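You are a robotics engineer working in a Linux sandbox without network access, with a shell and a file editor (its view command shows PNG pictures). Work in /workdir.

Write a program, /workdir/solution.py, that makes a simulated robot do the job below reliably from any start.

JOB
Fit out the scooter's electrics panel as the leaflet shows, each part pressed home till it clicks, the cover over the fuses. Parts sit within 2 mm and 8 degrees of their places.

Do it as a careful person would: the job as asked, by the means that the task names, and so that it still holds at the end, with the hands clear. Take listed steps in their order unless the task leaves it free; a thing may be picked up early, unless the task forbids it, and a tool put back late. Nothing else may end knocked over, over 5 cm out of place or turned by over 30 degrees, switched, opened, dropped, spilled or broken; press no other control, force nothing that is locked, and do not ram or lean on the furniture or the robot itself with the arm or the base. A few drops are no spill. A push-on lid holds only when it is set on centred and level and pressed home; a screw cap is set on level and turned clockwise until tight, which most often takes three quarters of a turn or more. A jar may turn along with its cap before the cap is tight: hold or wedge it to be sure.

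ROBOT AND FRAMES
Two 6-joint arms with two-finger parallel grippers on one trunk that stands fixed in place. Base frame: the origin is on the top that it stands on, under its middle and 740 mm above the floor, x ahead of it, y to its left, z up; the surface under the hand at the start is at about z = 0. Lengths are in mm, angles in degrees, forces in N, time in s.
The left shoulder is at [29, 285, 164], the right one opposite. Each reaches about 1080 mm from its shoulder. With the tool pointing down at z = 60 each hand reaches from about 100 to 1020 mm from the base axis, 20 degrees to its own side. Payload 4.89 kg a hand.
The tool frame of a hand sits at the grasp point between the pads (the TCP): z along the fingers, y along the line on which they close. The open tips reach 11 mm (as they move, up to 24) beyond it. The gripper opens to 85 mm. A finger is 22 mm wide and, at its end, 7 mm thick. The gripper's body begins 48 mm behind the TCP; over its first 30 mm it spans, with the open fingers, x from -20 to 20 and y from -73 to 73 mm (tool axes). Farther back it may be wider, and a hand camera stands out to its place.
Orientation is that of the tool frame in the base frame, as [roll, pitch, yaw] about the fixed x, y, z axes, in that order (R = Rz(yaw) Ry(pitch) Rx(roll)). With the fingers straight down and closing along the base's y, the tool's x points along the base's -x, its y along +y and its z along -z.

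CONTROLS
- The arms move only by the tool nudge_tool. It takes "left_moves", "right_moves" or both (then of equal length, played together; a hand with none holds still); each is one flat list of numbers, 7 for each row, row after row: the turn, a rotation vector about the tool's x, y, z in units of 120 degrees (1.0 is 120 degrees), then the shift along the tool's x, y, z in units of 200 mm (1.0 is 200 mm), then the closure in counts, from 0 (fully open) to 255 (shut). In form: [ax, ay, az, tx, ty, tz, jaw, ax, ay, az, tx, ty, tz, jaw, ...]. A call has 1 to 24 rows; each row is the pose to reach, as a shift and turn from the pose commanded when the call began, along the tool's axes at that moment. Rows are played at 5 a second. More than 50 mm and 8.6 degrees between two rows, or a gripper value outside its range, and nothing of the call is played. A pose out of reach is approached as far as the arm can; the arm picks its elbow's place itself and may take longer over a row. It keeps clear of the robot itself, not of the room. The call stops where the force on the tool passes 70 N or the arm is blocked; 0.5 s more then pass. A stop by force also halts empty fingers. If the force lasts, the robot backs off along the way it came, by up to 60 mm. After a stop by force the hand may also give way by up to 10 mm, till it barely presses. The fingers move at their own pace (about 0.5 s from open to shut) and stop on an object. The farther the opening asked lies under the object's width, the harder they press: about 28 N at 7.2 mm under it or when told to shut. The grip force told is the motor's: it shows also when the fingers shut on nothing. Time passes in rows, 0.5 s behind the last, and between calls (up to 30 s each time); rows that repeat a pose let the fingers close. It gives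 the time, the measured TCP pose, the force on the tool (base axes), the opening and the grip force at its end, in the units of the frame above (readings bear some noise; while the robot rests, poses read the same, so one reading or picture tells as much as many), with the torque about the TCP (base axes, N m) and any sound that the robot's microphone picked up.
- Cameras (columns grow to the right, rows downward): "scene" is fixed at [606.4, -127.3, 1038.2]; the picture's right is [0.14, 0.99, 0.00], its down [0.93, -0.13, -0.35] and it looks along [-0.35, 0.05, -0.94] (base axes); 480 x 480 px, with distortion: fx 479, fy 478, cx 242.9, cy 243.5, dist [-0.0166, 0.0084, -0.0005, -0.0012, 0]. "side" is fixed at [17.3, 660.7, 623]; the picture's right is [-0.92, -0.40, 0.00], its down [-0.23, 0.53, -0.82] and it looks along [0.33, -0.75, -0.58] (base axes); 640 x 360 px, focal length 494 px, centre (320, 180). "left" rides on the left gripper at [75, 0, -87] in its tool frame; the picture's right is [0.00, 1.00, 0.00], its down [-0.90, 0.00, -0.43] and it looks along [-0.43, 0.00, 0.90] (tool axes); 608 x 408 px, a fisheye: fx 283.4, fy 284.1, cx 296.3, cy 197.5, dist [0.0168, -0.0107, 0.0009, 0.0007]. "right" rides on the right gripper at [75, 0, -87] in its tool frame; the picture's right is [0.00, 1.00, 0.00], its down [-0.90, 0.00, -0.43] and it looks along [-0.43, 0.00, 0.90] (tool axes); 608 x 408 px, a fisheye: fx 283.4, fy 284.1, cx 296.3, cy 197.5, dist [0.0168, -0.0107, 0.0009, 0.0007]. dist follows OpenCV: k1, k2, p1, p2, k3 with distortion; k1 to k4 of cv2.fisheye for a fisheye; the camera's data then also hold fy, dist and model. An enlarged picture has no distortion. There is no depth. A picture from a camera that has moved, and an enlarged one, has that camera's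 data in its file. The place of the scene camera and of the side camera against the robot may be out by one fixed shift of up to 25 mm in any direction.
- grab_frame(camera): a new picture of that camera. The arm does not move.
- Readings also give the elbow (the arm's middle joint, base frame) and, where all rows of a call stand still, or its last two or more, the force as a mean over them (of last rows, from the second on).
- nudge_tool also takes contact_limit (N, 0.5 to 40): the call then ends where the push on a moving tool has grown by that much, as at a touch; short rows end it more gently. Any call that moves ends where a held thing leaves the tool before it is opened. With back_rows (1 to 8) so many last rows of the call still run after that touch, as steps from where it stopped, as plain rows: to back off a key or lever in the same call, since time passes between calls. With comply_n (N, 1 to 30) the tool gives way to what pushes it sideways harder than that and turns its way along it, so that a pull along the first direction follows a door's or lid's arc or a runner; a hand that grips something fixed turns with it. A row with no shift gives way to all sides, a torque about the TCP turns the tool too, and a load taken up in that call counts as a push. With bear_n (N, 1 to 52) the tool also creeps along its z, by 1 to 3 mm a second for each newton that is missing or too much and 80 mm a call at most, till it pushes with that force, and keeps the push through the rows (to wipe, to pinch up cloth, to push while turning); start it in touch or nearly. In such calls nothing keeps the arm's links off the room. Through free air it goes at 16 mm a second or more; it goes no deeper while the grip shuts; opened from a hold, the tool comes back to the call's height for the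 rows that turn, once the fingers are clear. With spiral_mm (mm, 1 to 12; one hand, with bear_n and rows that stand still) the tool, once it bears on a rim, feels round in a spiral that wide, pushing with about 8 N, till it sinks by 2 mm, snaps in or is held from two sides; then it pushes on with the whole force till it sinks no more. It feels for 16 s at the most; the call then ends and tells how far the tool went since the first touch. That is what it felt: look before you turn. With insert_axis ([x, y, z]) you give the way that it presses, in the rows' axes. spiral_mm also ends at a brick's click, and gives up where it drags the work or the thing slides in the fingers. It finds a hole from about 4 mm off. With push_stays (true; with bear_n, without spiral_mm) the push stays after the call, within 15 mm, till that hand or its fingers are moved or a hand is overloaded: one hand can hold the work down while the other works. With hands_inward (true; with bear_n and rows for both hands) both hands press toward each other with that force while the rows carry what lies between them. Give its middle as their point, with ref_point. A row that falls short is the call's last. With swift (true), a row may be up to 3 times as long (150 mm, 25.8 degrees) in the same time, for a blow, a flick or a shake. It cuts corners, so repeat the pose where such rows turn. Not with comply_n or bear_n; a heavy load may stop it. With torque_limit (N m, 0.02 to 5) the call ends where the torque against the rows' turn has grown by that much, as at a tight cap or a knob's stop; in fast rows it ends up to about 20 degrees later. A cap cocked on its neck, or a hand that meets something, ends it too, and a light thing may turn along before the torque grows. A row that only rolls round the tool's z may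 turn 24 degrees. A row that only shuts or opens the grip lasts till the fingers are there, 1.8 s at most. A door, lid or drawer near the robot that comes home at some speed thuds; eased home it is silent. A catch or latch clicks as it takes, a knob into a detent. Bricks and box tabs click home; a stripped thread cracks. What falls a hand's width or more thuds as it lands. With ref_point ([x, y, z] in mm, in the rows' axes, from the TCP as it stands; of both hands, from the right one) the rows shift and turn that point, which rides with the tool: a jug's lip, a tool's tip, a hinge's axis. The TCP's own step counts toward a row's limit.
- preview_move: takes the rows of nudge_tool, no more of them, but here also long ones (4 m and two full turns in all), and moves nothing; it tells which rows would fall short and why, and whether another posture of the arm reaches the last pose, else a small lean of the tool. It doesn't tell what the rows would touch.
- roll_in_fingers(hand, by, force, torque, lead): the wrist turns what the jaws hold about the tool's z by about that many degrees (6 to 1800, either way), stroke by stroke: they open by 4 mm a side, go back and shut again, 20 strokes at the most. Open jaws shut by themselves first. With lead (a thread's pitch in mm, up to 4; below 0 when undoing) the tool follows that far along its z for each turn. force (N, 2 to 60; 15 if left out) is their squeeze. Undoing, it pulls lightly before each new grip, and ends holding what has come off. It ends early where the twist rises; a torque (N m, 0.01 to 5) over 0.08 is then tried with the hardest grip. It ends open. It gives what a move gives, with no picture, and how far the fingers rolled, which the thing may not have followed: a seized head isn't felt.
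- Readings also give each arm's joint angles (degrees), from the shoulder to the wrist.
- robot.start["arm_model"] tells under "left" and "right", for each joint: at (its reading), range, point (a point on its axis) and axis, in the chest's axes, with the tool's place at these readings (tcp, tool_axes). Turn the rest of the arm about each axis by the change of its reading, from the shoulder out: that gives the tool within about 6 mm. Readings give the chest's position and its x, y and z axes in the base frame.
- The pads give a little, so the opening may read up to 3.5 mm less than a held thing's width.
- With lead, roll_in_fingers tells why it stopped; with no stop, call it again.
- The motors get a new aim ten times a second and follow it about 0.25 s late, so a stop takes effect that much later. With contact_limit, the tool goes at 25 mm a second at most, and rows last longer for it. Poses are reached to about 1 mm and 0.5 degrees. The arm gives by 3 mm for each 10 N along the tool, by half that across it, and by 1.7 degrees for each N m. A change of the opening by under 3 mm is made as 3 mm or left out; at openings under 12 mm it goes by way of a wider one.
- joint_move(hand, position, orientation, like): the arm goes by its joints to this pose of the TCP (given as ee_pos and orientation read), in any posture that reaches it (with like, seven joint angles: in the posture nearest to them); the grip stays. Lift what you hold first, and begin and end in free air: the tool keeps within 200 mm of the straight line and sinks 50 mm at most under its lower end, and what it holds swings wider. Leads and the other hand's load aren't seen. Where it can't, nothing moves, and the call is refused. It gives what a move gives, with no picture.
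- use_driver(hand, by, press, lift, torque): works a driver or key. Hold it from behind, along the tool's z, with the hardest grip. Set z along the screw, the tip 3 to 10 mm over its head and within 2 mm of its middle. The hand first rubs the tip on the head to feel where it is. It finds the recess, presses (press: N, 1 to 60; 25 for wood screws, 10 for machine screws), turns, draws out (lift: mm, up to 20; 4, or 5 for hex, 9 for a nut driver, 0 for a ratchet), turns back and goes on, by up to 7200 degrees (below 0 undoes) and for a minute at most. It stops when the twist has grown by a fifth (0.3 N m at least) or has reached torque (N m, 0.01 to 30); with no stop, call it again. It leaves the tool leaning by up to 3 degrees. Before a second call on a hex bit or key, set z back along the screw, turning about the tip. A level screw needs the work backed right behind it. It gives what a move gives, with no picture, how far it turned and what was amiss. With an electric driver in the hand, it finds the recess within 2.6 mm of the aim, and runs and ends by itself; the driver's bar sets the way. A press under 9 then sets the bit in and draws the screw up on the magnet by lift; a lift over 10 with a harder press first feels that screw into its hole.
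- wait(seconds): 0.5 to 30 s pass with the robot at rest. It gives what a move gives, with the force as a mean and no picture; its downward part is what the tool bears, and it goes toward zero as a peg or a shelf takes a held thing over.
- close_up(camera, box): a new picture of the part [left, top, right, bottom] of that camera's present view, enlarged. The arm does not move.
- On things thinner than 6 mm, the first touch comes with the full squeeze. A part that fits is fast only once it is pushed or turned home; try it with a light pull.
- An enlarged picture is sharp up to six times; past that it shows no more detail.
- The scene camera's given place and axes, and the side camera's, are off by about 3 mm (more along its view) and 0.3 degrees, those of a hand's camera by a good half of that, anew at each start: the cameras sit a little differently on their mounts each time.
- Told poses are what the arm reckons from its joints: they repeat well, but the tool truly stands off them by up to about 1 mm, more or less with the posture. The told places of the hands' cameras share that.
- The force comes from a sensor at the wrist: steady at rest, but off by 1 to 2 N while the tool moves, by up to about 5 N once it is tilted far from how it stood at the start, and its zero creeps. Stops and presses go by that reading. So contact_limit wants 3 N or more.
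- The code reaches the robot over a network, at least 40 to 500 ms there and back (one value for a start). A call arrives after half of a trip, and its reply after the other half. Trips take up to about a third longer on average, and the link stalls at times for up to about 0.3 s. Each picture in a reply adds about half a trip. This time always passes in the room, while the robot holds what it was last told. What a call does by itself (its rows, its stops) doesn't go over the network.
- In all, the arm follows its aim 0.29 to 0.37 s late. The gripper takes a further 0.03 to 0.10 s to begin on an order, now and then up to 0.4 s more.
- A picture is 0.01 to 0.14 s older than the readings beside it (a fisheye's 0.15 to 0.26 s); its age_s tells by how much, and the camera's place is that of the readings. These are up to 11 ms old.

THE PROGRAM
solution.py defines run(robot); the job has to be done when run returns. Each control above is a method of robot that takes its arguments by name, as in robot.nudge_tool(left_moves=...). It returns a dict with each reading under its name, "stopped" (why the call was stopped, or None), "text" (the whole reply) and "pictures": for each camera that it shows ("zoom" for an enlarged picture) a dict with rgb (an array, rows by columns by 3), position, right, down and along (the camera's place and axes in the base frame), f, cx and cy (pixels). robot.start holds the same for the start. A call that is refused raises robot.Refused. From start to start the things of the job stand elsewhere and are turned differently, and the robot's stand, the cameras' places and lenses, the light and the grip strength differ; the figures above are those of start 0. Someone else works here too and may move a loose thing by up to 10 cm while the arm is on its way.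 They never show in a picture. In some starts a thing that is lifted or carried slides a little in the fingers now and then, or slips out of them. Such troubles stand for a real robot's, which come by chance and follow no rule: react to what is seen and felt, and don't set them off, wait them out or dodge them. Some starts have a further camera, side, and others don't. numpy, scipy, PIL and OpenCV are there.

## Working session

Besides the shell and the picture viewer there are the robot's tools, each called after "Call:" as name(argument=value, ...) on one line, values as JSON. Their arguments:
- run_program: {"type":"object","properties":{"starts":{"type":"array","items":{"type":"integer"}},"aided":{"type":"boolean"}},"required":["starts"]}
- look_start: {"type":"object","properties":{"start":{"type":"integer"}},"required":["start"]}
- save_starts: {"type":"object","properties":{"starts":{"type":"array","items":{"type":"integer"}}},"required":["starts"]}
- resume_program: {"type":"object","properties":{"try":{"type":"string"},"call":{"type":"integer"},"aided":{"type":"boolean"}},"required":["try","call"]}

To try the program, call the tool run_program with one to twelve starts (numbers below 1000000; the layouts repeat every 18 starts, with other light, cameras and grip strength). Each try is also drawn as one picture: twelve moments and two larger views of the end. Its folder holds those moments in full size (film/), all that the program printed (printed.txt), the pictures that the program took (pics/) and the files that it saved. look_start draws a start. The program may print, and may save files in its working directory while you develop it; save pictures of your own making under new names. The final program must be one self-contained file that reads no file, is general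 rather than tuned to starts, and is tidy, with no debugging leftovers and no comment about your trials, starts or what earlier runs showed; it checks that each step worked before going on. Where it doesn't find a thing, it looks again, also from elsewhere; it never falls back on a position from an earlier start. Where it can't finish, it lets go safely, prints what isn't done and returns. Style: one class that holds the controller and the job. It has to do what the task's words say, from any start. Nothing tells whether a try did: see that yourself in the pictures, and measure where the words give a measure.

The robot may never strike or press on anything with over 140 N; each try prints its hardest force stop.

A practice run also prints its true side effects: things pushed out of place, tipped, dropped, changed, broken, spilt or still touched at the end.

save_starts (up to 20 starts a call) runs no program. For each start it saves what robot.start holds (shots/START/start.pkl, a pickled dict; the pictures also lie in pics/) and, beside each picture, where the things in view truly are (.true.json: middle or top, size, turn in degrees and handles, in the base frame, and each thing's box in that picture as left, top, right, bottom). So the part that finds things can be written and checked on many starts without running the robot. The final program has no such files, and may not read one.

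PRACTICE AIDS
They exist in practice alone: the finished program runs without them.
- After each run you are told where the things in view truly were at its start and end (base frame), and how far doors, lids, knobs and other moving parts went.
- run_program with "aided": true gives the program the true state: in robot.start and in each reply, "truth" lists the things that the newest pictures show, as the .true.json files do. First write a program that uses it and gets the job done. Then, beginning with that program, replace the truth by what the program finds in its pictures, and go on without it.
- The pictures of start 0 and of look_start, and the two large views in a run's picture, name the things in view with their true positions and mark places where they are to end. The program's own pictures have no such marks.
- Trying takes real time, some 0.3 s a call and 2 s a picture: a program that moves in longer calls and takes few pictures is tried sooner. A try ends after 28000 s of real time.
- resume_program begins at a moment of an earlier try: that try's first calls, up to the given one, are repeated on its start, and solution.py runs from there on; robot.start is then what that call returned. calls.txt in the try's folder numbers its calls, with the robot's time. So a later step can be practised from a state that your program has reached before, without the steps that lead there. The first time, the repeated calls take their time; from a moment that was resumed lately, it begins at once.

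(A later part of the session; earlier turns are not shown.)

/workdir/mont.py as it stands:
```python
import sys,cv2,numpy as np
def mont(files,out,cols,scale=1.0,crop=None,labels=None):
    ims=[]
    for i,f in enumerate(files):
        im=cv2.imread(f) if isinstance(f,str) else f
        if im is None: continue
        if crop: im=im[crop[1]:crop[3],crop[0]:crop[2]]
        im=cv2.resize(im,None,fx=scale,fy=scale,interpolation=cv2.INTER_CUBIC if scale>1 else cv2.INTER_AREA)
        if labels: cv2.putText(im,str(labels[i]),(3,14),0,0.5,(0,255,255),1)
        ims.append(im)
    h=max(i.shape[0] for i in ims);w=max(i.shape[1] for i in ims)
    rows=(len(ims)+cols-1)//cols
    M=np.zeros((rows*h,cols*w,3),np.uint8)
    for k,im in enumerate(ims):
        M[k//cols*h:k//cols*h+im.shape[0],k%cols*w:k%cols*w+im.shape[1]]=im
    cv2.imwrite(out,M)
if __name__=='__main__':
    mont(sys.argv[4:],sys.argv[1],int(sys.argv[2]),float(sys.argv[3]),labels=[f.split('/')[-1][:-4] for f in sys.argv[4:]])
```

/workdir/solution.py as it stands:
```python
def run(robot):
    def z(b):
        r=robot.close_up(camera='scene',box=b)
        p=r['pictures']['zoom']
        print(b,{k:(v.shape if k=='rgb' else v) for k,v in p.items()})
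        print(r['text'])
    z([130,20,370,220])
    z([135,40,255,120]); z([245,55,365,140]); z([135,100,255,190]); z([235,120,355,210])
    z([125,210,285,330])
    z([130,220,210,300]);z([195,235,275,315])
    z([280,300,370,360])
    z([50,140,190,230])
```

View /workdir/v/a.png

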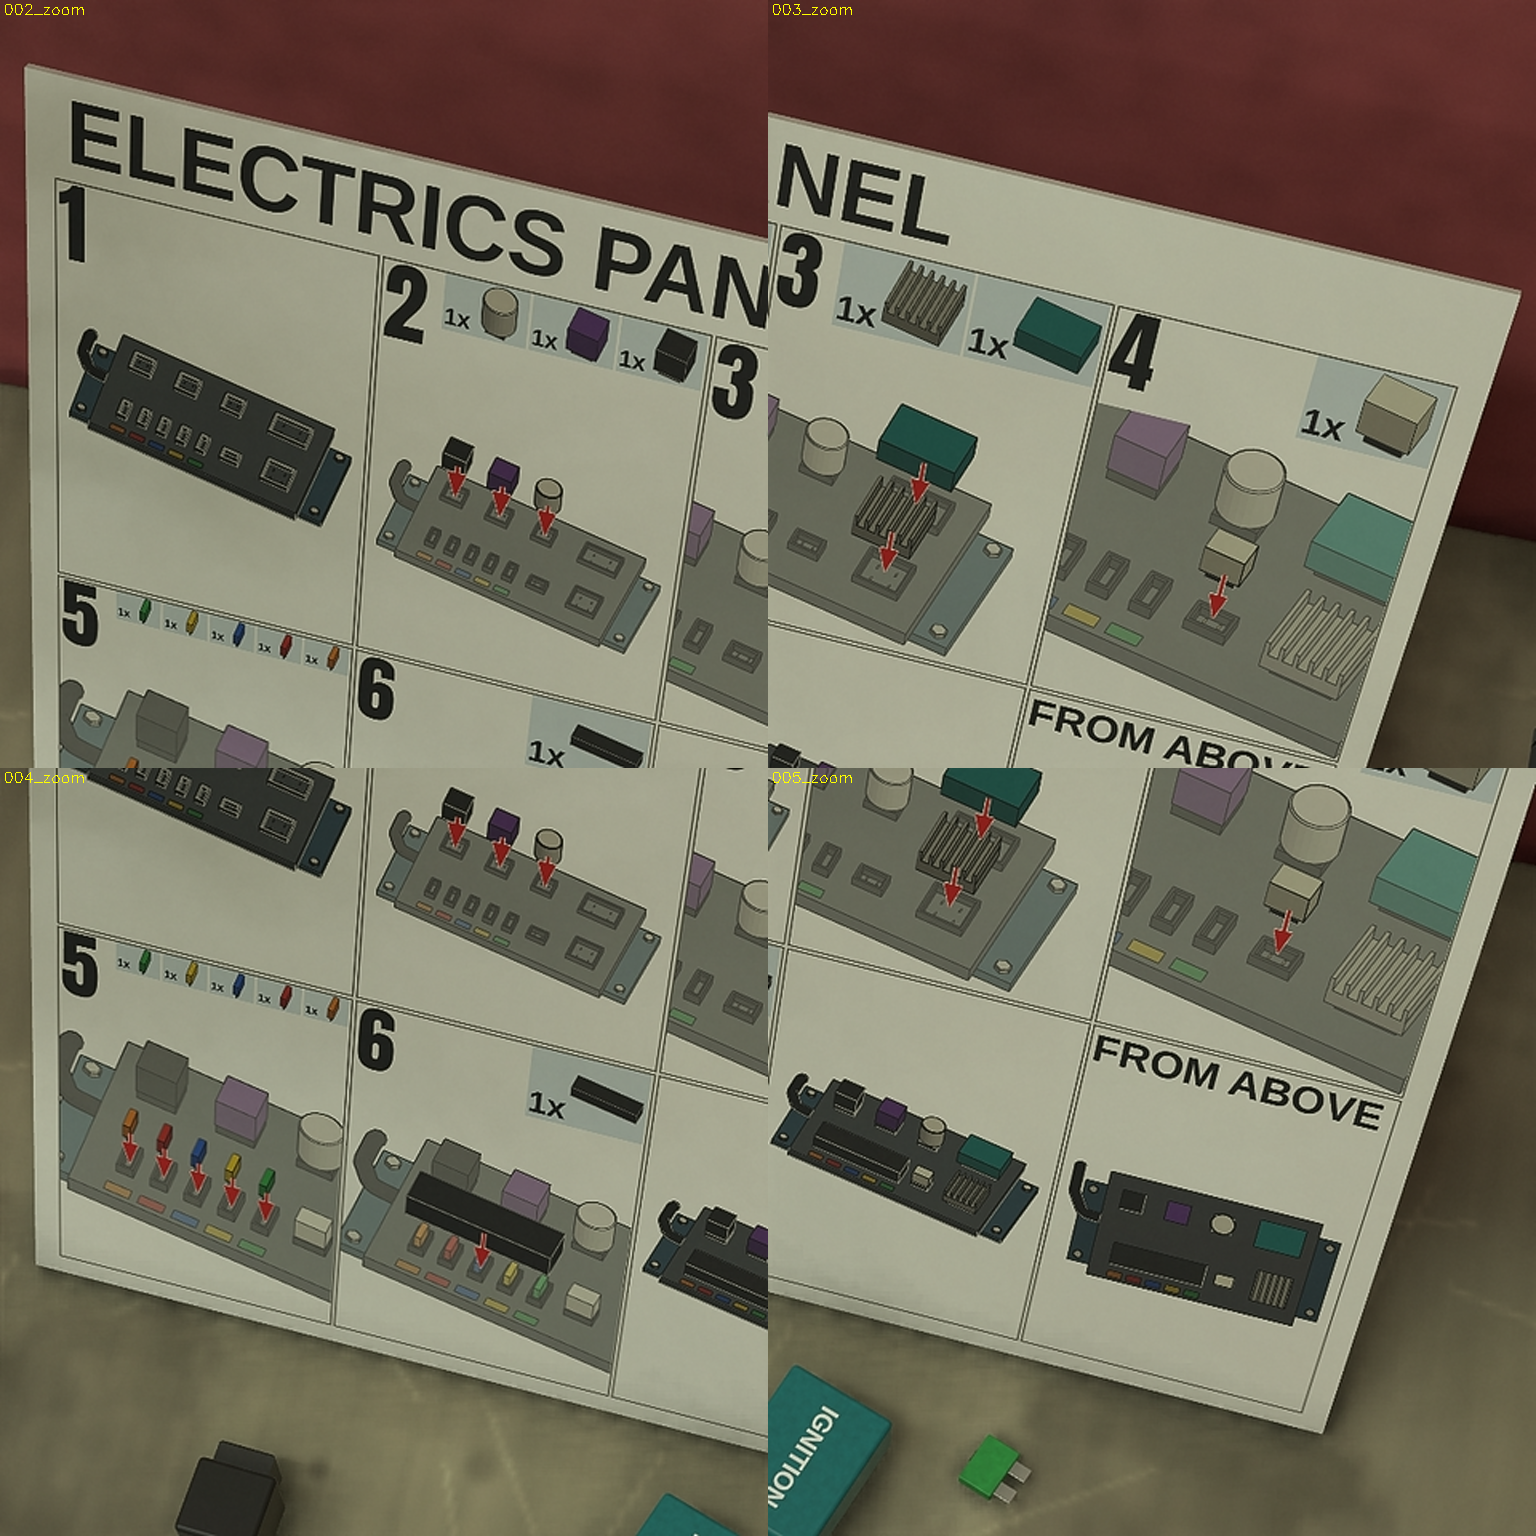

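View /workdir/v/b.png

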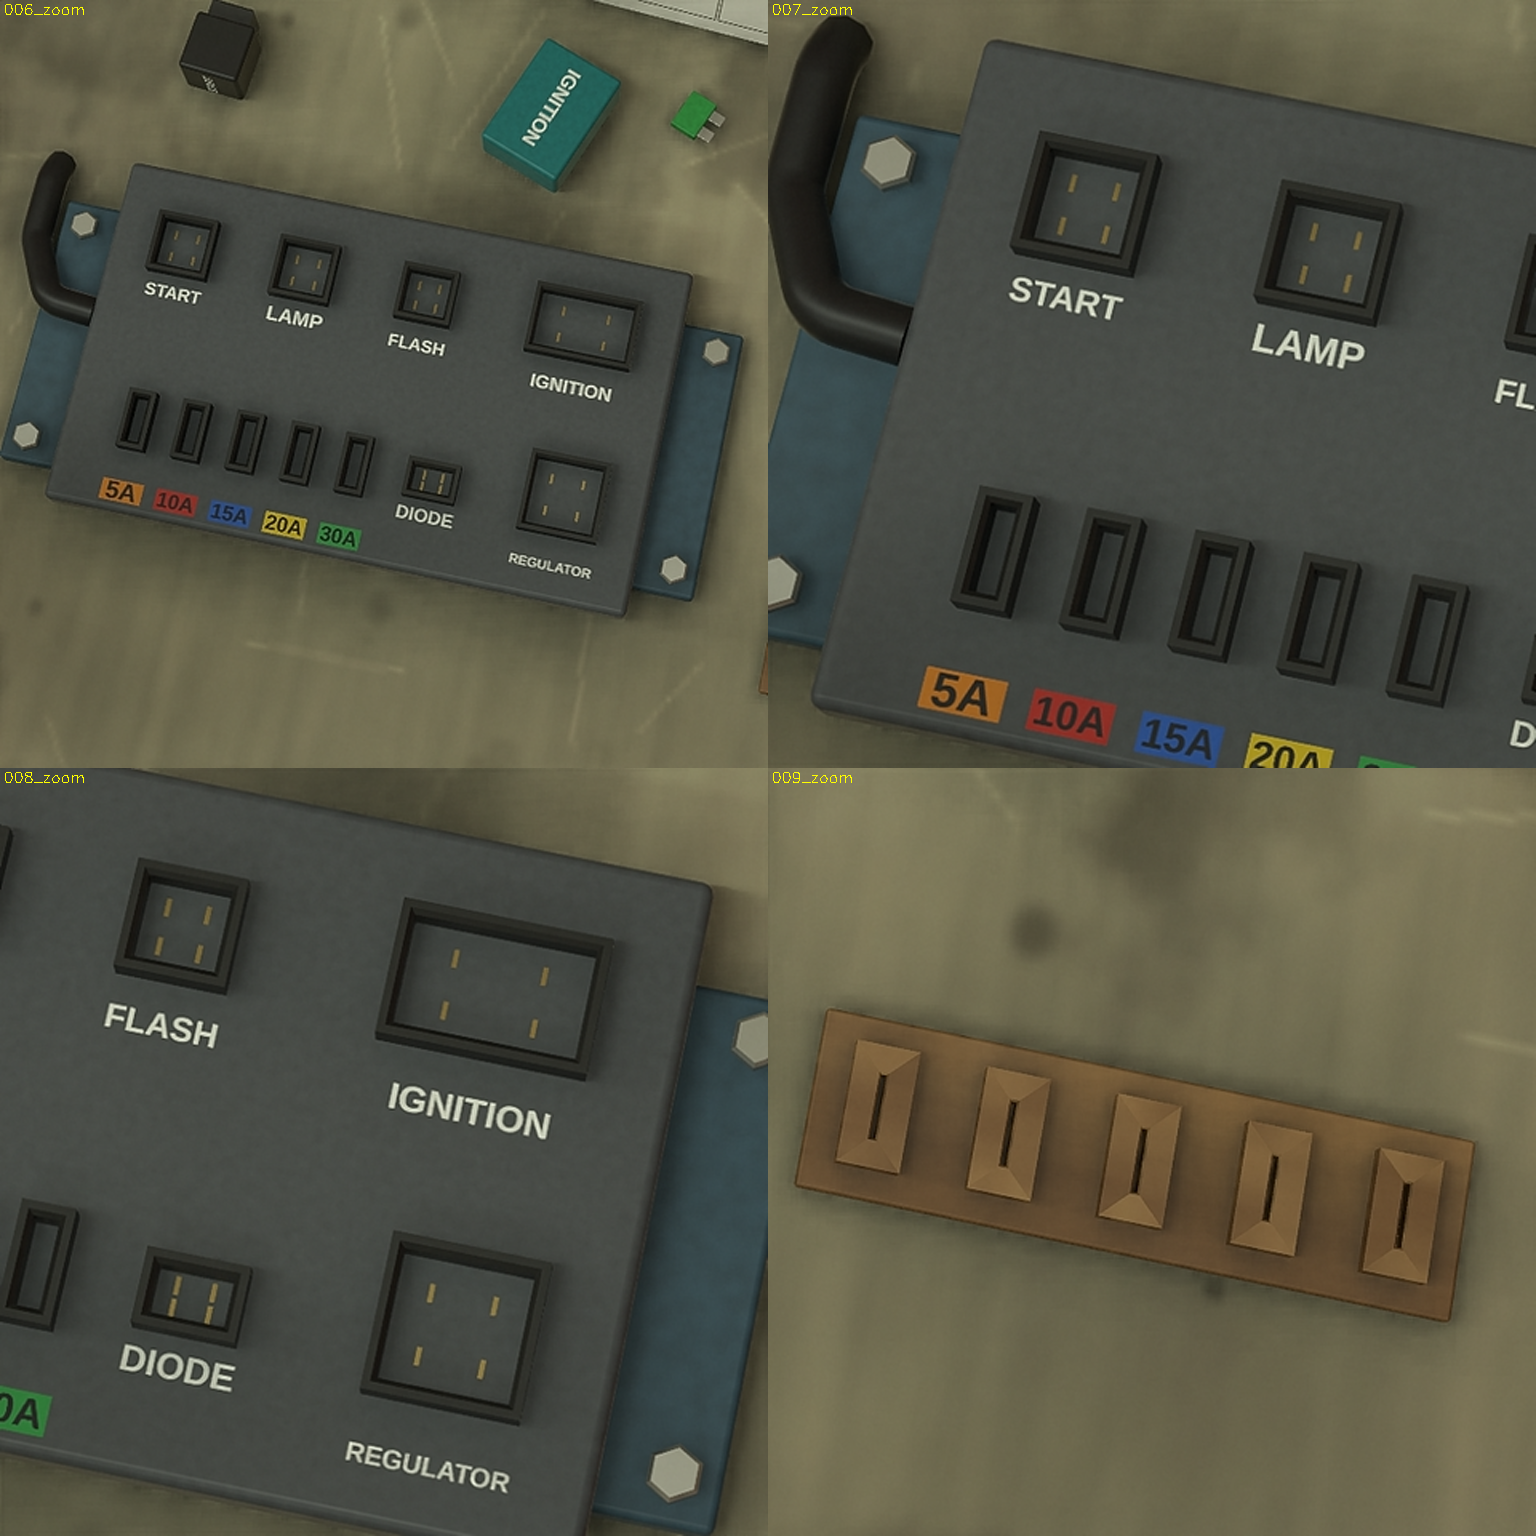

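View /workdir/runs/003_start2/pics/000_scene.png

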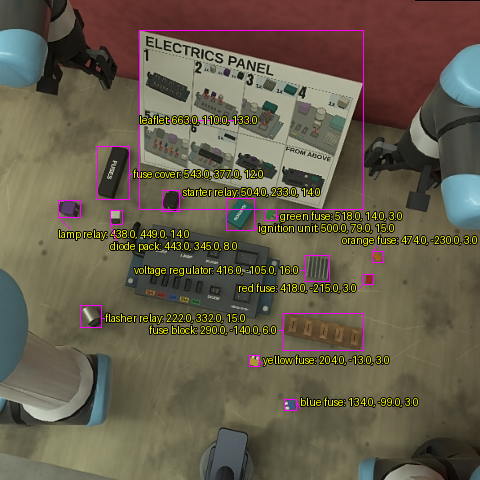

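```bash
cd /workdir; cat runs/002_start2/printed.txt | head -5; cat > lib0.py <<'E'
import numpy as np, cv2, pickle, os, time
from scipy.spatial.transform import Rotation as Rot
def rz(a): return Rot.from_euler('z',a,degrees=True).as_matrix()
def ry(a): return Rot.from_euler('y',a,degrees=True).as_matrix()
def rx(a): return Rot.from_euler('x',a,degrees=True).as_matrix()
DOWN=np.diag([-1.,1,-1])
CAM=np.array([75.,0,-87])
class Dev:
    def __init__(s,robot):
        s.robot=robot; s.r=dict(robot.start); s.jaw={'left':0,'right':0}
        s.truth={t['name']:t for t in robot.start.get('truth',[])}
    def upd(s,r):
        s.r.update(r)
        for t in r.get('truth',[]) or []: s.truth[t['name']]=t
        return r
    def pose(s,h):
        return np.array(s.r[h+'_ee_pos'],float),Rot.from_euler('xyz',s.r[h+'_orientation'],degrees=True).as_matrix()
    def show(s,h,tag=''):
        r=s.r
        print(tag,'t',r['t'],r[h+'_ee_pos'],r[h+'_orientation'],'F',r[h+'_wrist_force'],'T',r[h+'_torque'],'open',r[h+'_opening'],r[h+'_grip_force'],'q',r[h+'_joint angles'],'stop',r['stopped'],{k:v for k,v in r.items() if 'sound' in k})
    def move(s,h,p,R=None,jaw=None,step=45,astep=8,hold=0,**kw):
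        if jaw is not None: s.jaw[h]=jaw
        while True:
            p0,R0=s.pose(h)
            if R is None: R=R0
            d=R0.T@(np.array(p,float)-p0); w=Rot.from_matrix(R0.T@R).as_rotvec(degrees=True)
            n=int(max(1,np.ceil(np.linalg.norm(d)/step),np.ceil(np.linalg.norm(w)/astep)))
            m=min(n,24-hold)
            rows=[]
            for i in list(range(1,m+1))+[m]*hold: rows+=list(w*i/n/120)+list(d*i/n/200)+[s.jaw[h]]
            r=s.upd(s.robot.nudge_tool(**{h+'_moves':[float(x) for x in rows]},**kw))
            if m==n or r['stopped']: return r
    def rel(s,h,d=(0,0,0),jaw=None,n=1,hold=0,**kw):
        if jaw is not None: s.jaw[h]=jaw
        p0,R0=s.pose(h); d=R0.T@np.array(d,float); rows=[]
        for i in list(range(1,n+1))+[n]*hold: rows+=[0,0,0]+list(d*i/n/200)+[s.jaw[h]]
        return s.upd(s.robot.nudge_tool(**{h+'_moves':[float(x) for x in rows]},**kw))
    def grip(s,h,jaw): return s.rel(h,jaw=jaw)
    def frame(s,c): return s.upd(s.robot.grab_frame(camera=c))['pictures'][c]
    def zoom(s,c,box): return s.upd(s.robot.close_up(camera=c,box=[float(b) for b in box]))['pictures']['zoom']
    def campose(s,h):
        p,R=s.pose(h); P=dict(s.robot.start['pictures'][h])
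        P['position']=p+R@CAM; P['right']=R@[0,1,0]; P['down']=R@[-.9026,0,-.4305]; P['along']=R@[-.4305,0,.9026]
        return P
    def zoom_at(s,c,X,half):
        P=s.campose(c) if c in('left','right') else s.robot.start['pictures'][c]
        u=project(P,np.array([X],float))[0]; k=P['f']*half/np.linalg.norm(np.array(X)-P['position'])
        H,W=P['rgb'].shape[:2]
        return s.zoom(c,[max(0,u[0]-k),max(0,u[1]-k),min(W,u[0]+k),min(H,u[1]+k)])
    def look(s,h,X,dist,R,**kw):
        along=R@[-.4305,0,.9026]
        return s.move(h,np.array(X)-along*dist-R@CAM,R,**kw)
def project(P,X):
    c=(X-np.array(P['position']))@np.array([P['right'],P['down'],P['along']]).T
    x=c[:,:2]/c[:,2:]; k=P.get('dist'); r=np.linalg.norm(x,axis=1,keepdims=True)+1e-12
    if P.get('model')=='fisheye':
        t=np.arctan(r); x=x/r*t*(1+k[0]*t**2+k[1]*t**4+k[2]*t**6+k[3]*t**8)
    elif P.get('model')=='radial':
        a,b=x[:,:1],x[:,1:]; x=x*(1+k[0]*r**2+k[1]*r**4+k[4]*r**6)+np.hstack([2*k[2]*a*b+k[3]*(r*r+2*a*a),k[2]*(r*r+2*b*b)+2*k[3]*a*b])
    return x*[P['f'],P.get('fy',P['f'])]+[P['cx'],P['cy']]
E
cat > e1.py <<'E'
def run(robot):
    d=Dev(robot); print(os.getcwd()); print(robot.start.keys()); t0=time.time()
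    h='left'
    r=d.move(h,[450,396,260],DOWN); print(r.keys(),r['text'],list(r['pictures'])); print(time.time()-t0)
    C=np.array([345,130,25.])
    for yaw in (0,-90,90):
        R=rz(yaw)@ry(25.5)@DOWN
        d.look(h,C,260,R); d.show(h,'look'); print(R@[-.4305,0,.9026])
        d.frame(h)
        for dy in(-70,70):
            z=d.zoom_at(h,C+[0,dy,0],75); print({k:(v.shape if k=='rgb' else v) for k,v in z.items()}); print(time.time()-t0)
    d.move(h,[400,300,200],DOWN)
    for n in('diode pack','lamp relay','flasher relay','starter relay'):
        X=d.truth[n]['centre']
        for R in (ry(25.5)@DOWN, rz(-90)@ry(-10)@DOWN,rz(90)@ry(-10)@DOWN):
            if n=='starter relay' and abs(R[1,1])<.5: continue
            d.look(h,X,190,R); d.show(h,n)
            d.zoom_at(h,X,32)
    print(time.time()-t0)
E
cat lib0.py e1.py > solution.py
```

```text
[130, 20, 370, 220] {'position': array([ 150.6,    5.5, 1035.8]), 'right': array([ 0.2008, -0.9796,  0.    ]), 'down': array([-0.9435, -0.1934, -0.269 ]), 'along': array([ 0.2635,  0.054 , -0.9632]), 'f': 996.1, 'cx': 225.3, 'cy': 487.4, 'age_s': 0.127, 'rgb': (480, 480, 3)}
1.99 times; it has an f, cx and cy of its own
[135, 40, 255, 120] {'position': array([ 150.6,    5.5, 1035.8]), 'right': array([ 0.2008, -0.9796,  0.    ]), 'down': array([-0.9435, -0.1934, -0.269 ]), 'along': array([ 0.2635,  0.054 , -0.9632]), 'f': 1993.4, 'cx': 431.0, 'cy': 894.5, 'age_s': 0.113, 'rgb': (480, 480, 3)}
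3.99 times; it has an f, cx and cy of its own
[245, 55, 365, 140] {'position': array([ 150.6,    5.5, 1035.8]), 'right': array([ 0.2008, -0.9796,  0.    ]), 'down': array([-0.9435, -0.1934, -0.269 ]), 'along': array([ 0.2635,  0.054 , -0.9632]), 'f': 1990.7, 'cx': -8.6, 'cy': 824.0, 'age_s': 0.119, 'rgb': (480, 480, 3)}
```

Call:
run_program(starts=[2], aided=true)

```text
start 2: the program ran to its end; ended at 51 s after 34 calls; force stops 0; side effects: none; picture: runs/004_start2/film.png
truly, at the start (base frame, mm): starter relay middle [504.0, 233.0, 14.0], turned -5.0 degrees; lamp relay middle [438.0, 449.0, 14.0], turned 92.0 degrees; flasher relay middle [222.0, 332.0, 15.0], turned -135.0 degrees; ignition unit middle [500.0, 79.0, 15.0], turned 159.0 degrees; voltage regulator middle [416.0, -105.0, 16.0], turned -87.0 degrees; diode pack middle [443.0, 345.0, 8.0], turned 102.0 degrees; orange fuse middle [474.0, -230.0, 3.0], turned -42.0 degrees; red fuse middle [418.0, -215.0, 3.0], turned 92.0 degrees; blue fuse middle [134.0, -99.0, 3.0], turned 116.0 degrees; yellow fuse middle [204.0, -13.0, 3.0], turned -4.0 degrees; green fuse middle [518.0, 14.0, 3.0], turned -112.0 degrees; fuse cover middle [543.0, 377.0, 12.0], turned 178.0 degrees; leaflet middle [663.0, 110.0, 133.0], turned -94.0 degrees; fuse block middle [290.0, -140.0, 6.0], turned -90.0 degrees
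truly, at the end (base frame, mm): starter relay middle [504.0, 233.0, 14.0], turned -5.0 degrees; lamp relay middle [438.0, 449.0, 14.0], turned 92.0 degrees; flasher relay middle [222.0, 332.0, 15.0], turned -135.0 degrees; ignition unit middle [500.0, 79.0, 15.0], turned 159.0 degrees; voltage regulator middle [416.0, -105.0, 16.0], turned -87.0 degrees; diode pack middle [443.0, 345.0, 8.0], turned 102.0 degrees; orange fuse middle [474.0, -230.0, 3.0], turned -42.0 degrees; red fuse middle [418.0, -215.0, 3.0], turned 92.0 degrees; blue fuse middle [134.0, -99.0, 3.0], turned 116.0 degrees; yellow fuse middle [204.0, -13.0, 3.0], turned -4.0 degrees; green fuse middle [518.0, 14.0, 3.0], turned -112.0 degrees; fuse cover middle [543.0, 377.0, 12.0], turned 178.0 degrees; leaflet middle [663.0, 110.0, 133.0], turned -94.0 degrees; fuse block middle [290.0, -140.0, 6.0], turned -90.0 degrees
1, 0.2] T [0.0, -0.18, 0.02] open 85.3 0.0 q [26.9, -19.1, 0.0, 142.2, 148.1, 92.2, -175.1] stop None {}
[-3.63066611e-21 -1.63510666e-05 -1.00000850e+00]
{'position': array([373.8, 125. , 286.7]), 'right': array([-0.3666, -0.9303,  0.0011]), 'down': array([-0.9303,  0.3666,  0.0053]), 'along': array([-5.3e-03,  9.0e-04, -1.0e+00]), 'f': 962.8, 'cx': 13.4, 'cy': 299.9, 'age_s': 0.203, 'rgb': (608, 608, 3)}
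27.247698545455933
{'position': array([373.8, 125. , 286.7]), 'right': array([-0.3665, -0.9304,  0.0011]), 'down': array([-0.9303,  0.3665,  0.0053]), 'along': array([-5.2e-03,  9.0e-04, -1.0e+00]), 'f': 941.8, 'cx': 554.8, 'cy': 83.0, 'age_s': 0.212, 'rgb': (608, 608, 3)}
29.289042949676514
diode pack t 16.2 [344.0, 135.3, 175.1] [-179.9, -25.5, -21.9] F [-1.0, 0.4, 0.4] T [-0.05, -0.09, -0.02] open 85.3 0.0 q [27.2, -19.1, 0.0, 142.3, 148.6, 92.4, -175.2] stop None {}
diode pack t 20.4 [442.7, 366.8, 89.4] [-179.9, 10.0, 90.1] F [-1.1, -0.6, 0.6] T [0.09, -0.15, 0.03] open 85.3 0.1 q [-18.8, -5.4, 0.0, 135.6, 126.9, 80.6, -109.0] stop None {}
diode pack t 26.3 [442.7, 323.4, 89.9] [-179.8, 10.1, -90.0] F [0.4, 0.0, -0.6] T [0.03, 0.07, 0.01] open 85.3 0.1 q [0.8, -1.2, 0.0, 132.9, 131.7, 100.1, 90.8] stop None {}
lamp relay t 29.9 [468.8, 448.7, 93.2] [-179.8, -25.7, 179.9] F [0.4, -1.7, -2.7] T [0.2, 0.21, -0.09] open 85.3 0.1 q [-18.4, 11.7, 0.0, 113.7, 100.8, 97.7, -16.7] stop None {}
lamp relay t 33.5 [437.8, 470.1, 96.2] [180.0, 9.7, 90.0] F [-0.3, -1.2, -0.1] T [0.15, -0.04, 0.01] open 85.3 0.0 q [-33.7, -5.8, 0.0, 134.1, 122.8, 81.9, -124.1] stop None {}
lamp relay t 39.4 [437.9, 427.7, 95.8] [-179.9, 9.8, -90.0] F [-0.2, -0.4, -0.5] T [0.08, 0.0, -0.01] open 85.3 0.1 q [-15.7, -5.6, 0.0, 136.6, 133.9, 99.4, 74.1] stop None {}
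flasher relay t 43.0 [252.7, 332.2, 95.1] [179.8, -25.5, -179.8] F [1.0, -1.2, -1.5] T [0.13, 0.25, -0.06] open 85.3 0.0 q [-9.1, -19.7, 0.0, 141.8, 96.8, 94.0, -8.1] stop None {}
flasher relay t 45.6 [237.7, 342.8, 95.5] [-172.5, -7.7, 133.9] F [1.3, -0.3, -0.9] T [0.04, 0.21, 0.01] open 85.3 0.1 q [-15.2, -39.4, 0.0, 150.5, 100.8, 93.1, -60.5] stop None {}
flasher relay t 47.9 [234.0, 335.7, 95.2] [-177.7, -6.3, 165.1] F [0.4, -0.4, 0.0] T [0.05, 0.07, 0.0] open 85.3 0.0 q [-16.0, -45.3, 0.0, 152.5, 100.6, 91.2, -30.6] stop None {}
starter relay t 50.7 [533.9, 231.8, 93.2] [179.7, -25.7, 179.8] F [0.9, -2.2, -1.3] T [0.26, 0.2, -0.13] open 85.3 0.1 q [5.4, 23.1, 0.0, 97.6, 95.0, 88.0, 4.7] stop None {}
78.35510158538818
```

```bash
cd /workdir; cat runs/004_start2/printed.txt; ls runs/004_start2/pics | grep png | tr '\n' ' '; cat runs/004_start2/calls.txt; P=runs/004_start2/pics; python3 mont.py v/a.png 3 0.9 $(ls $P/*.png | sed -n 5,13p)
```

```text
/workdir/runs/004_start2
dict_keys(['stopped', 'text', 't', 'left_ee_pos', 'left_orientation', 'left_wrist_force', 'left_torque', 'left_opening', 'left_grip_force', 'left_joint angles', 'left_elbow', 'right_ee_pos', 'right_orientation', 'right_wrist_force', 'right_torque', 'right_opening', 'right_grip_force', 'right_joint angles', 'right_elbow', 'chest position', 'chest axes', 'truth', 'pictures', 'arm_model'])
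dict_keys(['stopped', 'text', 't', 'left_ee_pos', 'left_orientation', 'left_wrist_force', 'left_torque', 'left_opening', 'left_grip_force', 'left_joint angles', 'left_elbow', 'right_ee_pos', 'right_orientation', 'right_wrist_force', 'right_torque', 'right_opening', 'right_grip_force', 'right_joint angles', 'right_elbow', "left joints allow a turn about the tool's z of", 'chest position', 'chest axes', 'truth', 'pictures']) t: 1.6
left_ee_pos: [449.9, 395.7, 259.8]
left_orientation: [180.0, 0.2, 180.0]
left_wrist_force: [-0.7, -1.1, -0.7]
left_torque: [0.17, -0.09, 0.01]
left_opening: 85.3
left_grip_force: 0.0
left_joint angles: [-16.6, -16.3, 0.0, 116.7, 100.5, 89.9, -16.6]
left_elbow: [-52.9, 379.1, 572.0]
right_ee_pos: [527.9, -189.2, 285.9]
right_orientation: [180.0, 0.0, 180.0]
right_wrist_force: [0.0, 0.1, 0.1]
right_torque: [-0.02, 0.0, 0.0]
right_opening: 85.3
right_grip_force: 0.1
right_joint angles: [11.3, 2.3, 0.0, 96.6, 98.9, 90.0, 11.3]
right_elbow: [75.1, -410.1, 589.1]
left joints allow a turn about the tool's z of: [150.0, -190.0]
chest position: [0.1, 0.1, 164.0]
chest axes: [[1.0, 0.0001, 0.0], [-0.0001, 1.0, 0.0], [0.0, 0.0, 1.0]] []
1.3217134475708008
look t 3.9 [374.6, 130.2, 174.7] [179.9, -25.6, -179.9] F [0.5, -0.9, -1.3] T [0.1, 0.16, -0.05] open 85.3 0.1 q [19.4, 5.4, 0.0, 107.6, 88.6, 81.8, 17.7] stop None {}
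[-1.63510666e-05  0.00000000e+00 -1.00000850e+00]
{'position': array([345. , 130.3, 286.5]), 'right': array([-1.5e-03,  1.0e+00, -1.0e-04]), 'down': array([ 1.    ,  0.0015, -0.0022]), 'along': array([-2.2e-03, -1.0e-04, -1.0e+00]), 'f': 962.0, 'cx': 594.3, 'cy': 300.1, 'age_s': 0.209, 'rgb': (608, 608, 3)}
7.612175703048706
{'position': array([344.9, 130.3, 286.4]), 'right': array([-1.4e-03,  1.0e+00,  1.0e-04]), 'down': array([ 1.    ,  0.0014, -0.0022]), 'along': array([-2.2e-03,  1.0e-04, -1.0e+00]), 'f': 964.1, 'cx': 16.4, 'cy': 299.6, 'age_s': 0.195, 'rgb': (608, 608, 3)}
9.660735130310059
look t 8.2 [345.3, 99.9, 173.8] [179.9, -25.5, 90.0] F [1.0, -0.7, -1.1] T [0.18, 0.12, 0.05] open 85.3 0.1 q [40.9, 5.7, 0.0, 109.2, 97.5, 109.1, -46.2] stop None {}
[-3.63066611e-21  1.63510666e-05 -1.00000850e+00]
{'position': array([345.6, 130.2, 285.9]), 'right': array([ 1.    , -0.0017,  0.0025]), 'down': array([-1.6e-03, -1.0e+00,  4.0e-04]), 'along': array([ 2.5e-03, -5.0e-04, -1.0e+00]), 'f': 957.2, 'cx': 306.0, 'cy': 15.0, 'age_s': 0.208, 'rgb': (608, 608, 3)}
17.8325674533844
{'position': array([345.6, 130.2, 286. ]), 'right': array([ 1.    , -0.0014,  0.0025]), 'down': array([-1.4e-03, -1.0e+00,  5.0e-04]), 'along': array([ 2.5e-03, -6.0e-04, -1.0e+00]), 'f': 957.2, 'cx': 306.5, 'cy': 591.5, 'age_s': 0.228, 'rgb': (608, 608, 3)}
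19.817941904067993
look t 13.1 [344.4, 136.2, 174.9] [179.9, -25.2, -21.5] F [-1.6, -0.1, 0.2] T [0.0, -0.18, 0.02] open 85.3 0.0 q [26.9, -19.1, 0.0, 142.2, 148.1, 92.2, -175.1] stop None {}
[-3.63066611e-21 -1.63510666e-05 -1.00000850e+00]
{'position': array([373.8, 125. , 286.7]), 'right': array([-0.3666, -0.9303,  0.0011]), 'down': array([-0.9303,  0.3666,  0.0053]), 'along': array([-5.3e-03,  9.0e-04, -1.0e+00]), 'f': 962.8, 'cx': 13.4, 'cy': 299.9, 'age_s': 0.203, 'rgb': (608, 608, 3)}
27.247698545455933
{'position': array([373.8, 125. , 286.7]), 'right': array([-0.3665, -0.9304,  0.0011]), 'down': array([-0.9303,  0.3665,  0.0053]), 'along': array([-5.2e-03,  9.0e-04, -1.0e+00]), 'f': 941.8, 'cx': 554.8, 'cy': 83.0, 'age_s': 0.212, 'rgb': (608, 608, 3)}
29.289042949676514
diode pack t 16.2 [344.0, 135.3, 175.1] [-179.9, -25.5, -21.9] F [-1.0, 0.4, 0.4] T [-0.05, -0.09, -0.02] open 85.3 0.0 q [27.2, -19.1, 0.0, 142.3, 148.6, 92.4, -175.2] stop None {}
diode pack t 20.4 [442.7, 366.8, 89.4] [-179.9, 10.0, 90.1] F [-1.1, -0.6, 0.6] T [0.09, -0.15, 0.03] open 85.3 0.1 q [-18.8, -5.4, 0.0, 135.6, 126.9, 80.6, -109.0] stop None {}
diode pack t 26.3 [442.7, 323.4, 89.9] [-179.8, 10.1, -90.0] F [0.4, 0.0, -0.6] T [0.03, 0.07, 0.01] open 85.3 0.1 q [0.8, -1.2, 0.0, 132.9, 131.7, 100.1, 90.8] stop None {}
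lamp relay t 29.9 [468.8, 448.7, 93.2] [-179.8, -25.7, 179.9] F [0.4, -1.7, -2.7] T [0.2, 0.21, -0.09] open 85.3 0.1 q [-18.4, 11.7, 0.0, 113.7, 100.8, 97.7, -16.7] stop None {}
lamp relay t 33.5 [437.8, 470.1, 96.2] [180.0, 9.7, 90.0] F [-0.3, -1.2, -0.1] T [0.15, -0.04, 0.01] open 85.3 0.0 q [-33.7, -5.8, 0.0, 134.1, 122.8, 81.9, -124.1] stop None {}
lamp relay t 39.4 [437.9, 427.7, 95.8] [-179.9, 9.8, -90.0] F [-0.2, -0.4, -0.5] T [0.08, 0.0, -0.01] open 85.3 0.1 q [-15.7, -5.6, 0.0, 136.6, 133.9, 99.4, 74.1] stop None {}
flasher relay t 43.0 [252.7, 332.2, 95.1] [179.8, -25.5, -179.8] F [1.0, -1.2, -1.5] T [0.13, 0.25, -0.06] open 85.3 0.0 q [-9.1, -19.7, 0.0, 141.8, 96.8, 94.0, -8.1] stop None {}
flasher relay t 45.6 [237.7, 342.8, 95.5] [-172.5, -7.7, 133.9] F [1.3, -0.3, -0.9] T [0.04, 0.21, 0.01] open 85.3 0.1 q [-15.2, -39.4, 0.0, 150.5, 100.8, 93.1, -60.5] stop None {}
flasher relay t 47.9 [234.0, 335.7, 95.2] [-177.7, -6.3, 165.1] F [0.4, -0.4, 0.0] T [0.05, 0.07, 0.0] open 85.3 0.0 q [-16.0, -45.3, 0.0, 152.5, 100.6, 91.2, -30.6] stop None {}
starter relay t 50.7 [533.9, 231.8, 93.2] [179.7, -25.7, 179.8] F [0.9, -2.2, -1.3] T [0.26, 0.2, -0.13] open 85.3 0.1 q [5.4, 23.1, 0.0, 97.6, 95.0, 88.0, 4.7] stop None {}
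78.35510158538818
000_left.png 000_right.png 000_scene.png 000_side.png 003_left.png 004_zoom.png 005_zoom.png 008_left.png 009_zoom.png 010_zoom.png 012_left.png 014_zoom.png 015_zoom.png 018_zoom.png 021_zoom.png 024_zoom.png 026_zoom.png 029_zoom.png 032_zoom.png 034_zoom.png 037_zoom.png 039_zoom.png 042_zoom.png 1 1.6 s nudge_tool
2 3.9 s nudge_tool
3 4.2 s grab_frame
4 4.5 s close_up
5 4.8 s close_up
6 8.2 s nudge_tool
7 8.4 s grab_frame
8 8.7 s close_up
9 9.0 s close_up
10 13.1 s nudge_tool
11 13.3 s grab_frame
12 13.6 s close_up
13 13.9 s close_up
14 15.1 s nudge_tool
15 16.2 s nudge_tool
16 16.4 s close_up
17 20.4 s nudge_tool
18 20.7 s close_up
19 26.3 s nudge_tool
20 26.5 s close_up
21 29.9 s nudge_tool
22 30.1 s close_up
23 33.5 s nudge_tool
24 33.7 s close_up
25 39.4 s nudge_tool
26 39.6 s close_up
27 43.0 s nudge_tool
28 43.2 s close_up
29 45.6 s nudge_tool
30 45.8 s close_up
31 47.9 s nudge_tool
32 48.0 s close_up
33 50.7 s nudge_tool
34 50.9 s close_up
```

View /workdir/runs/004_start2/film.png

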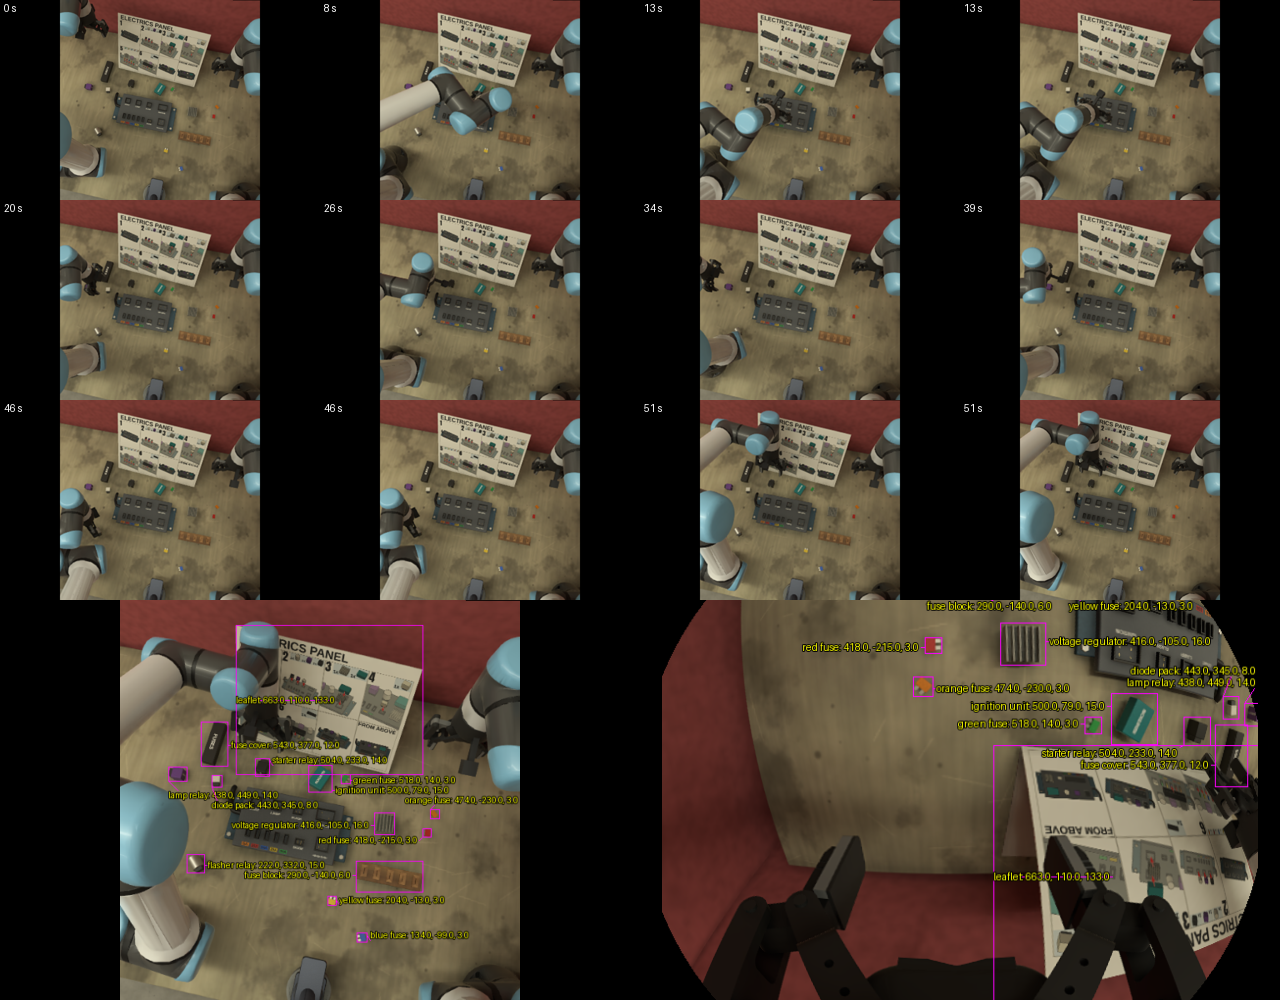

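```bash
cd /workdir; P=runs/004_start2/pics; python3 mont.py v/a.png 2 1 $P/003_left.png $P/008_left.png $P/004_zoom.png $P/005_zoom.png;  python3 mont.py v/b.png 3 0.75 $P/021* $P/024* $P/026* $P/029* $P/032* $P/034* $P/037* $P/039* $P/042* 2>&1 | tail -1
```

```text
(no output)
```

View /workdir/v/a.png

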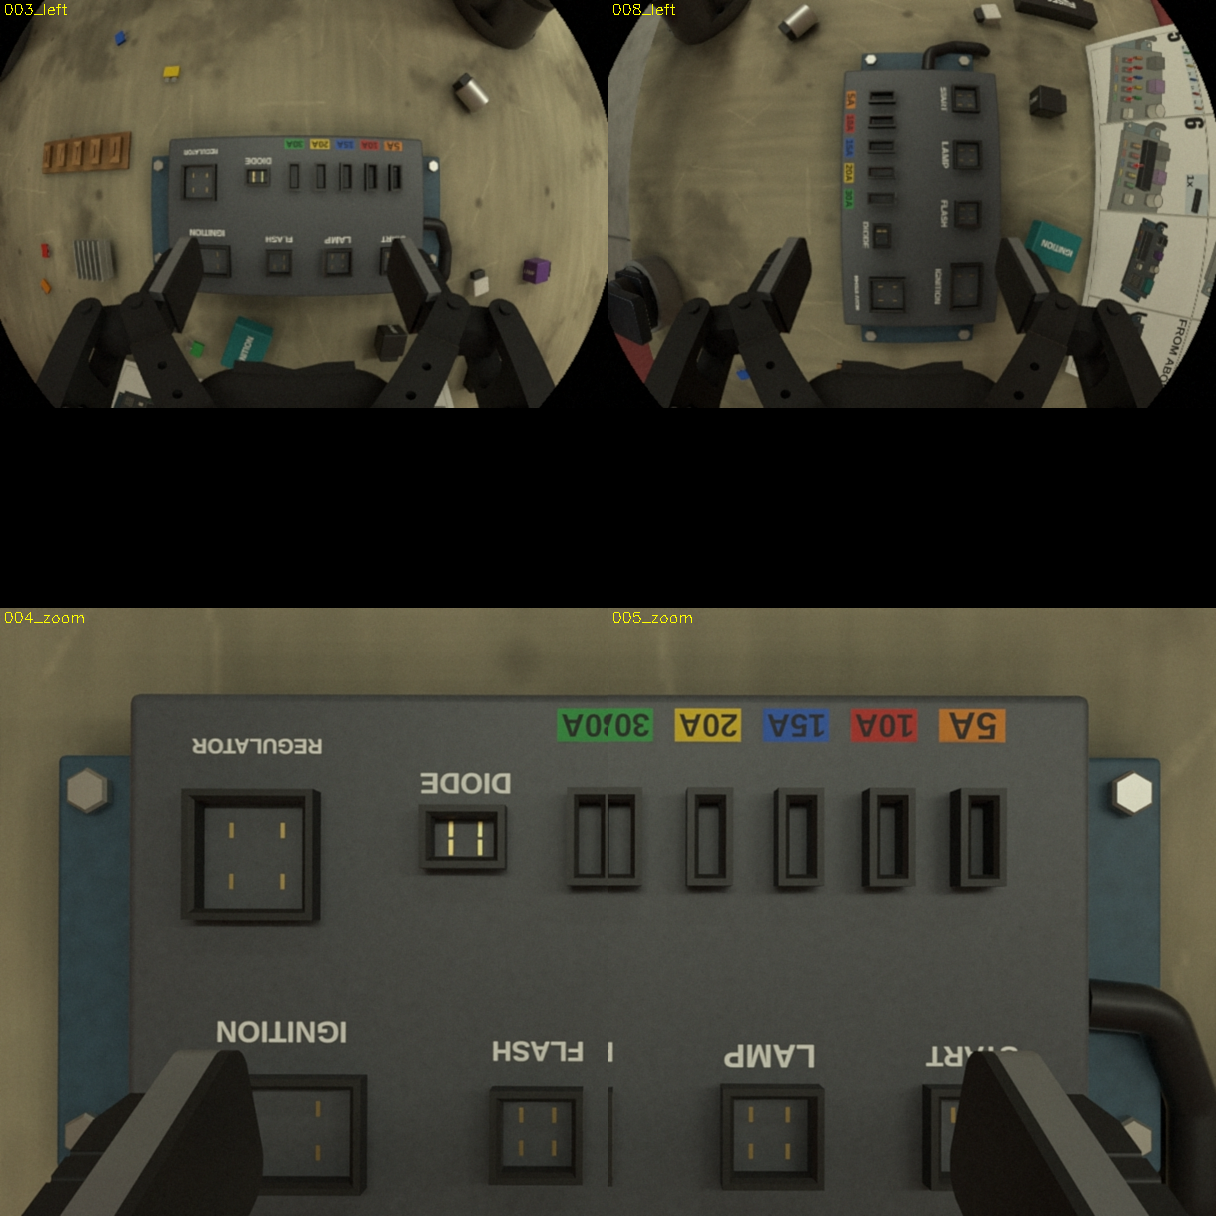

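```bash
cd /workdir; P=runs/004_start2/pics; python3 mont.py v/b.png 3 0.7 $P/021*g $P/024*g $P/026*g $P/029*g $P/032*g $P/034*g $P/037*g $P/039*g $P/042*g 2>&1 | tail -1
```

```text
(no output)
```

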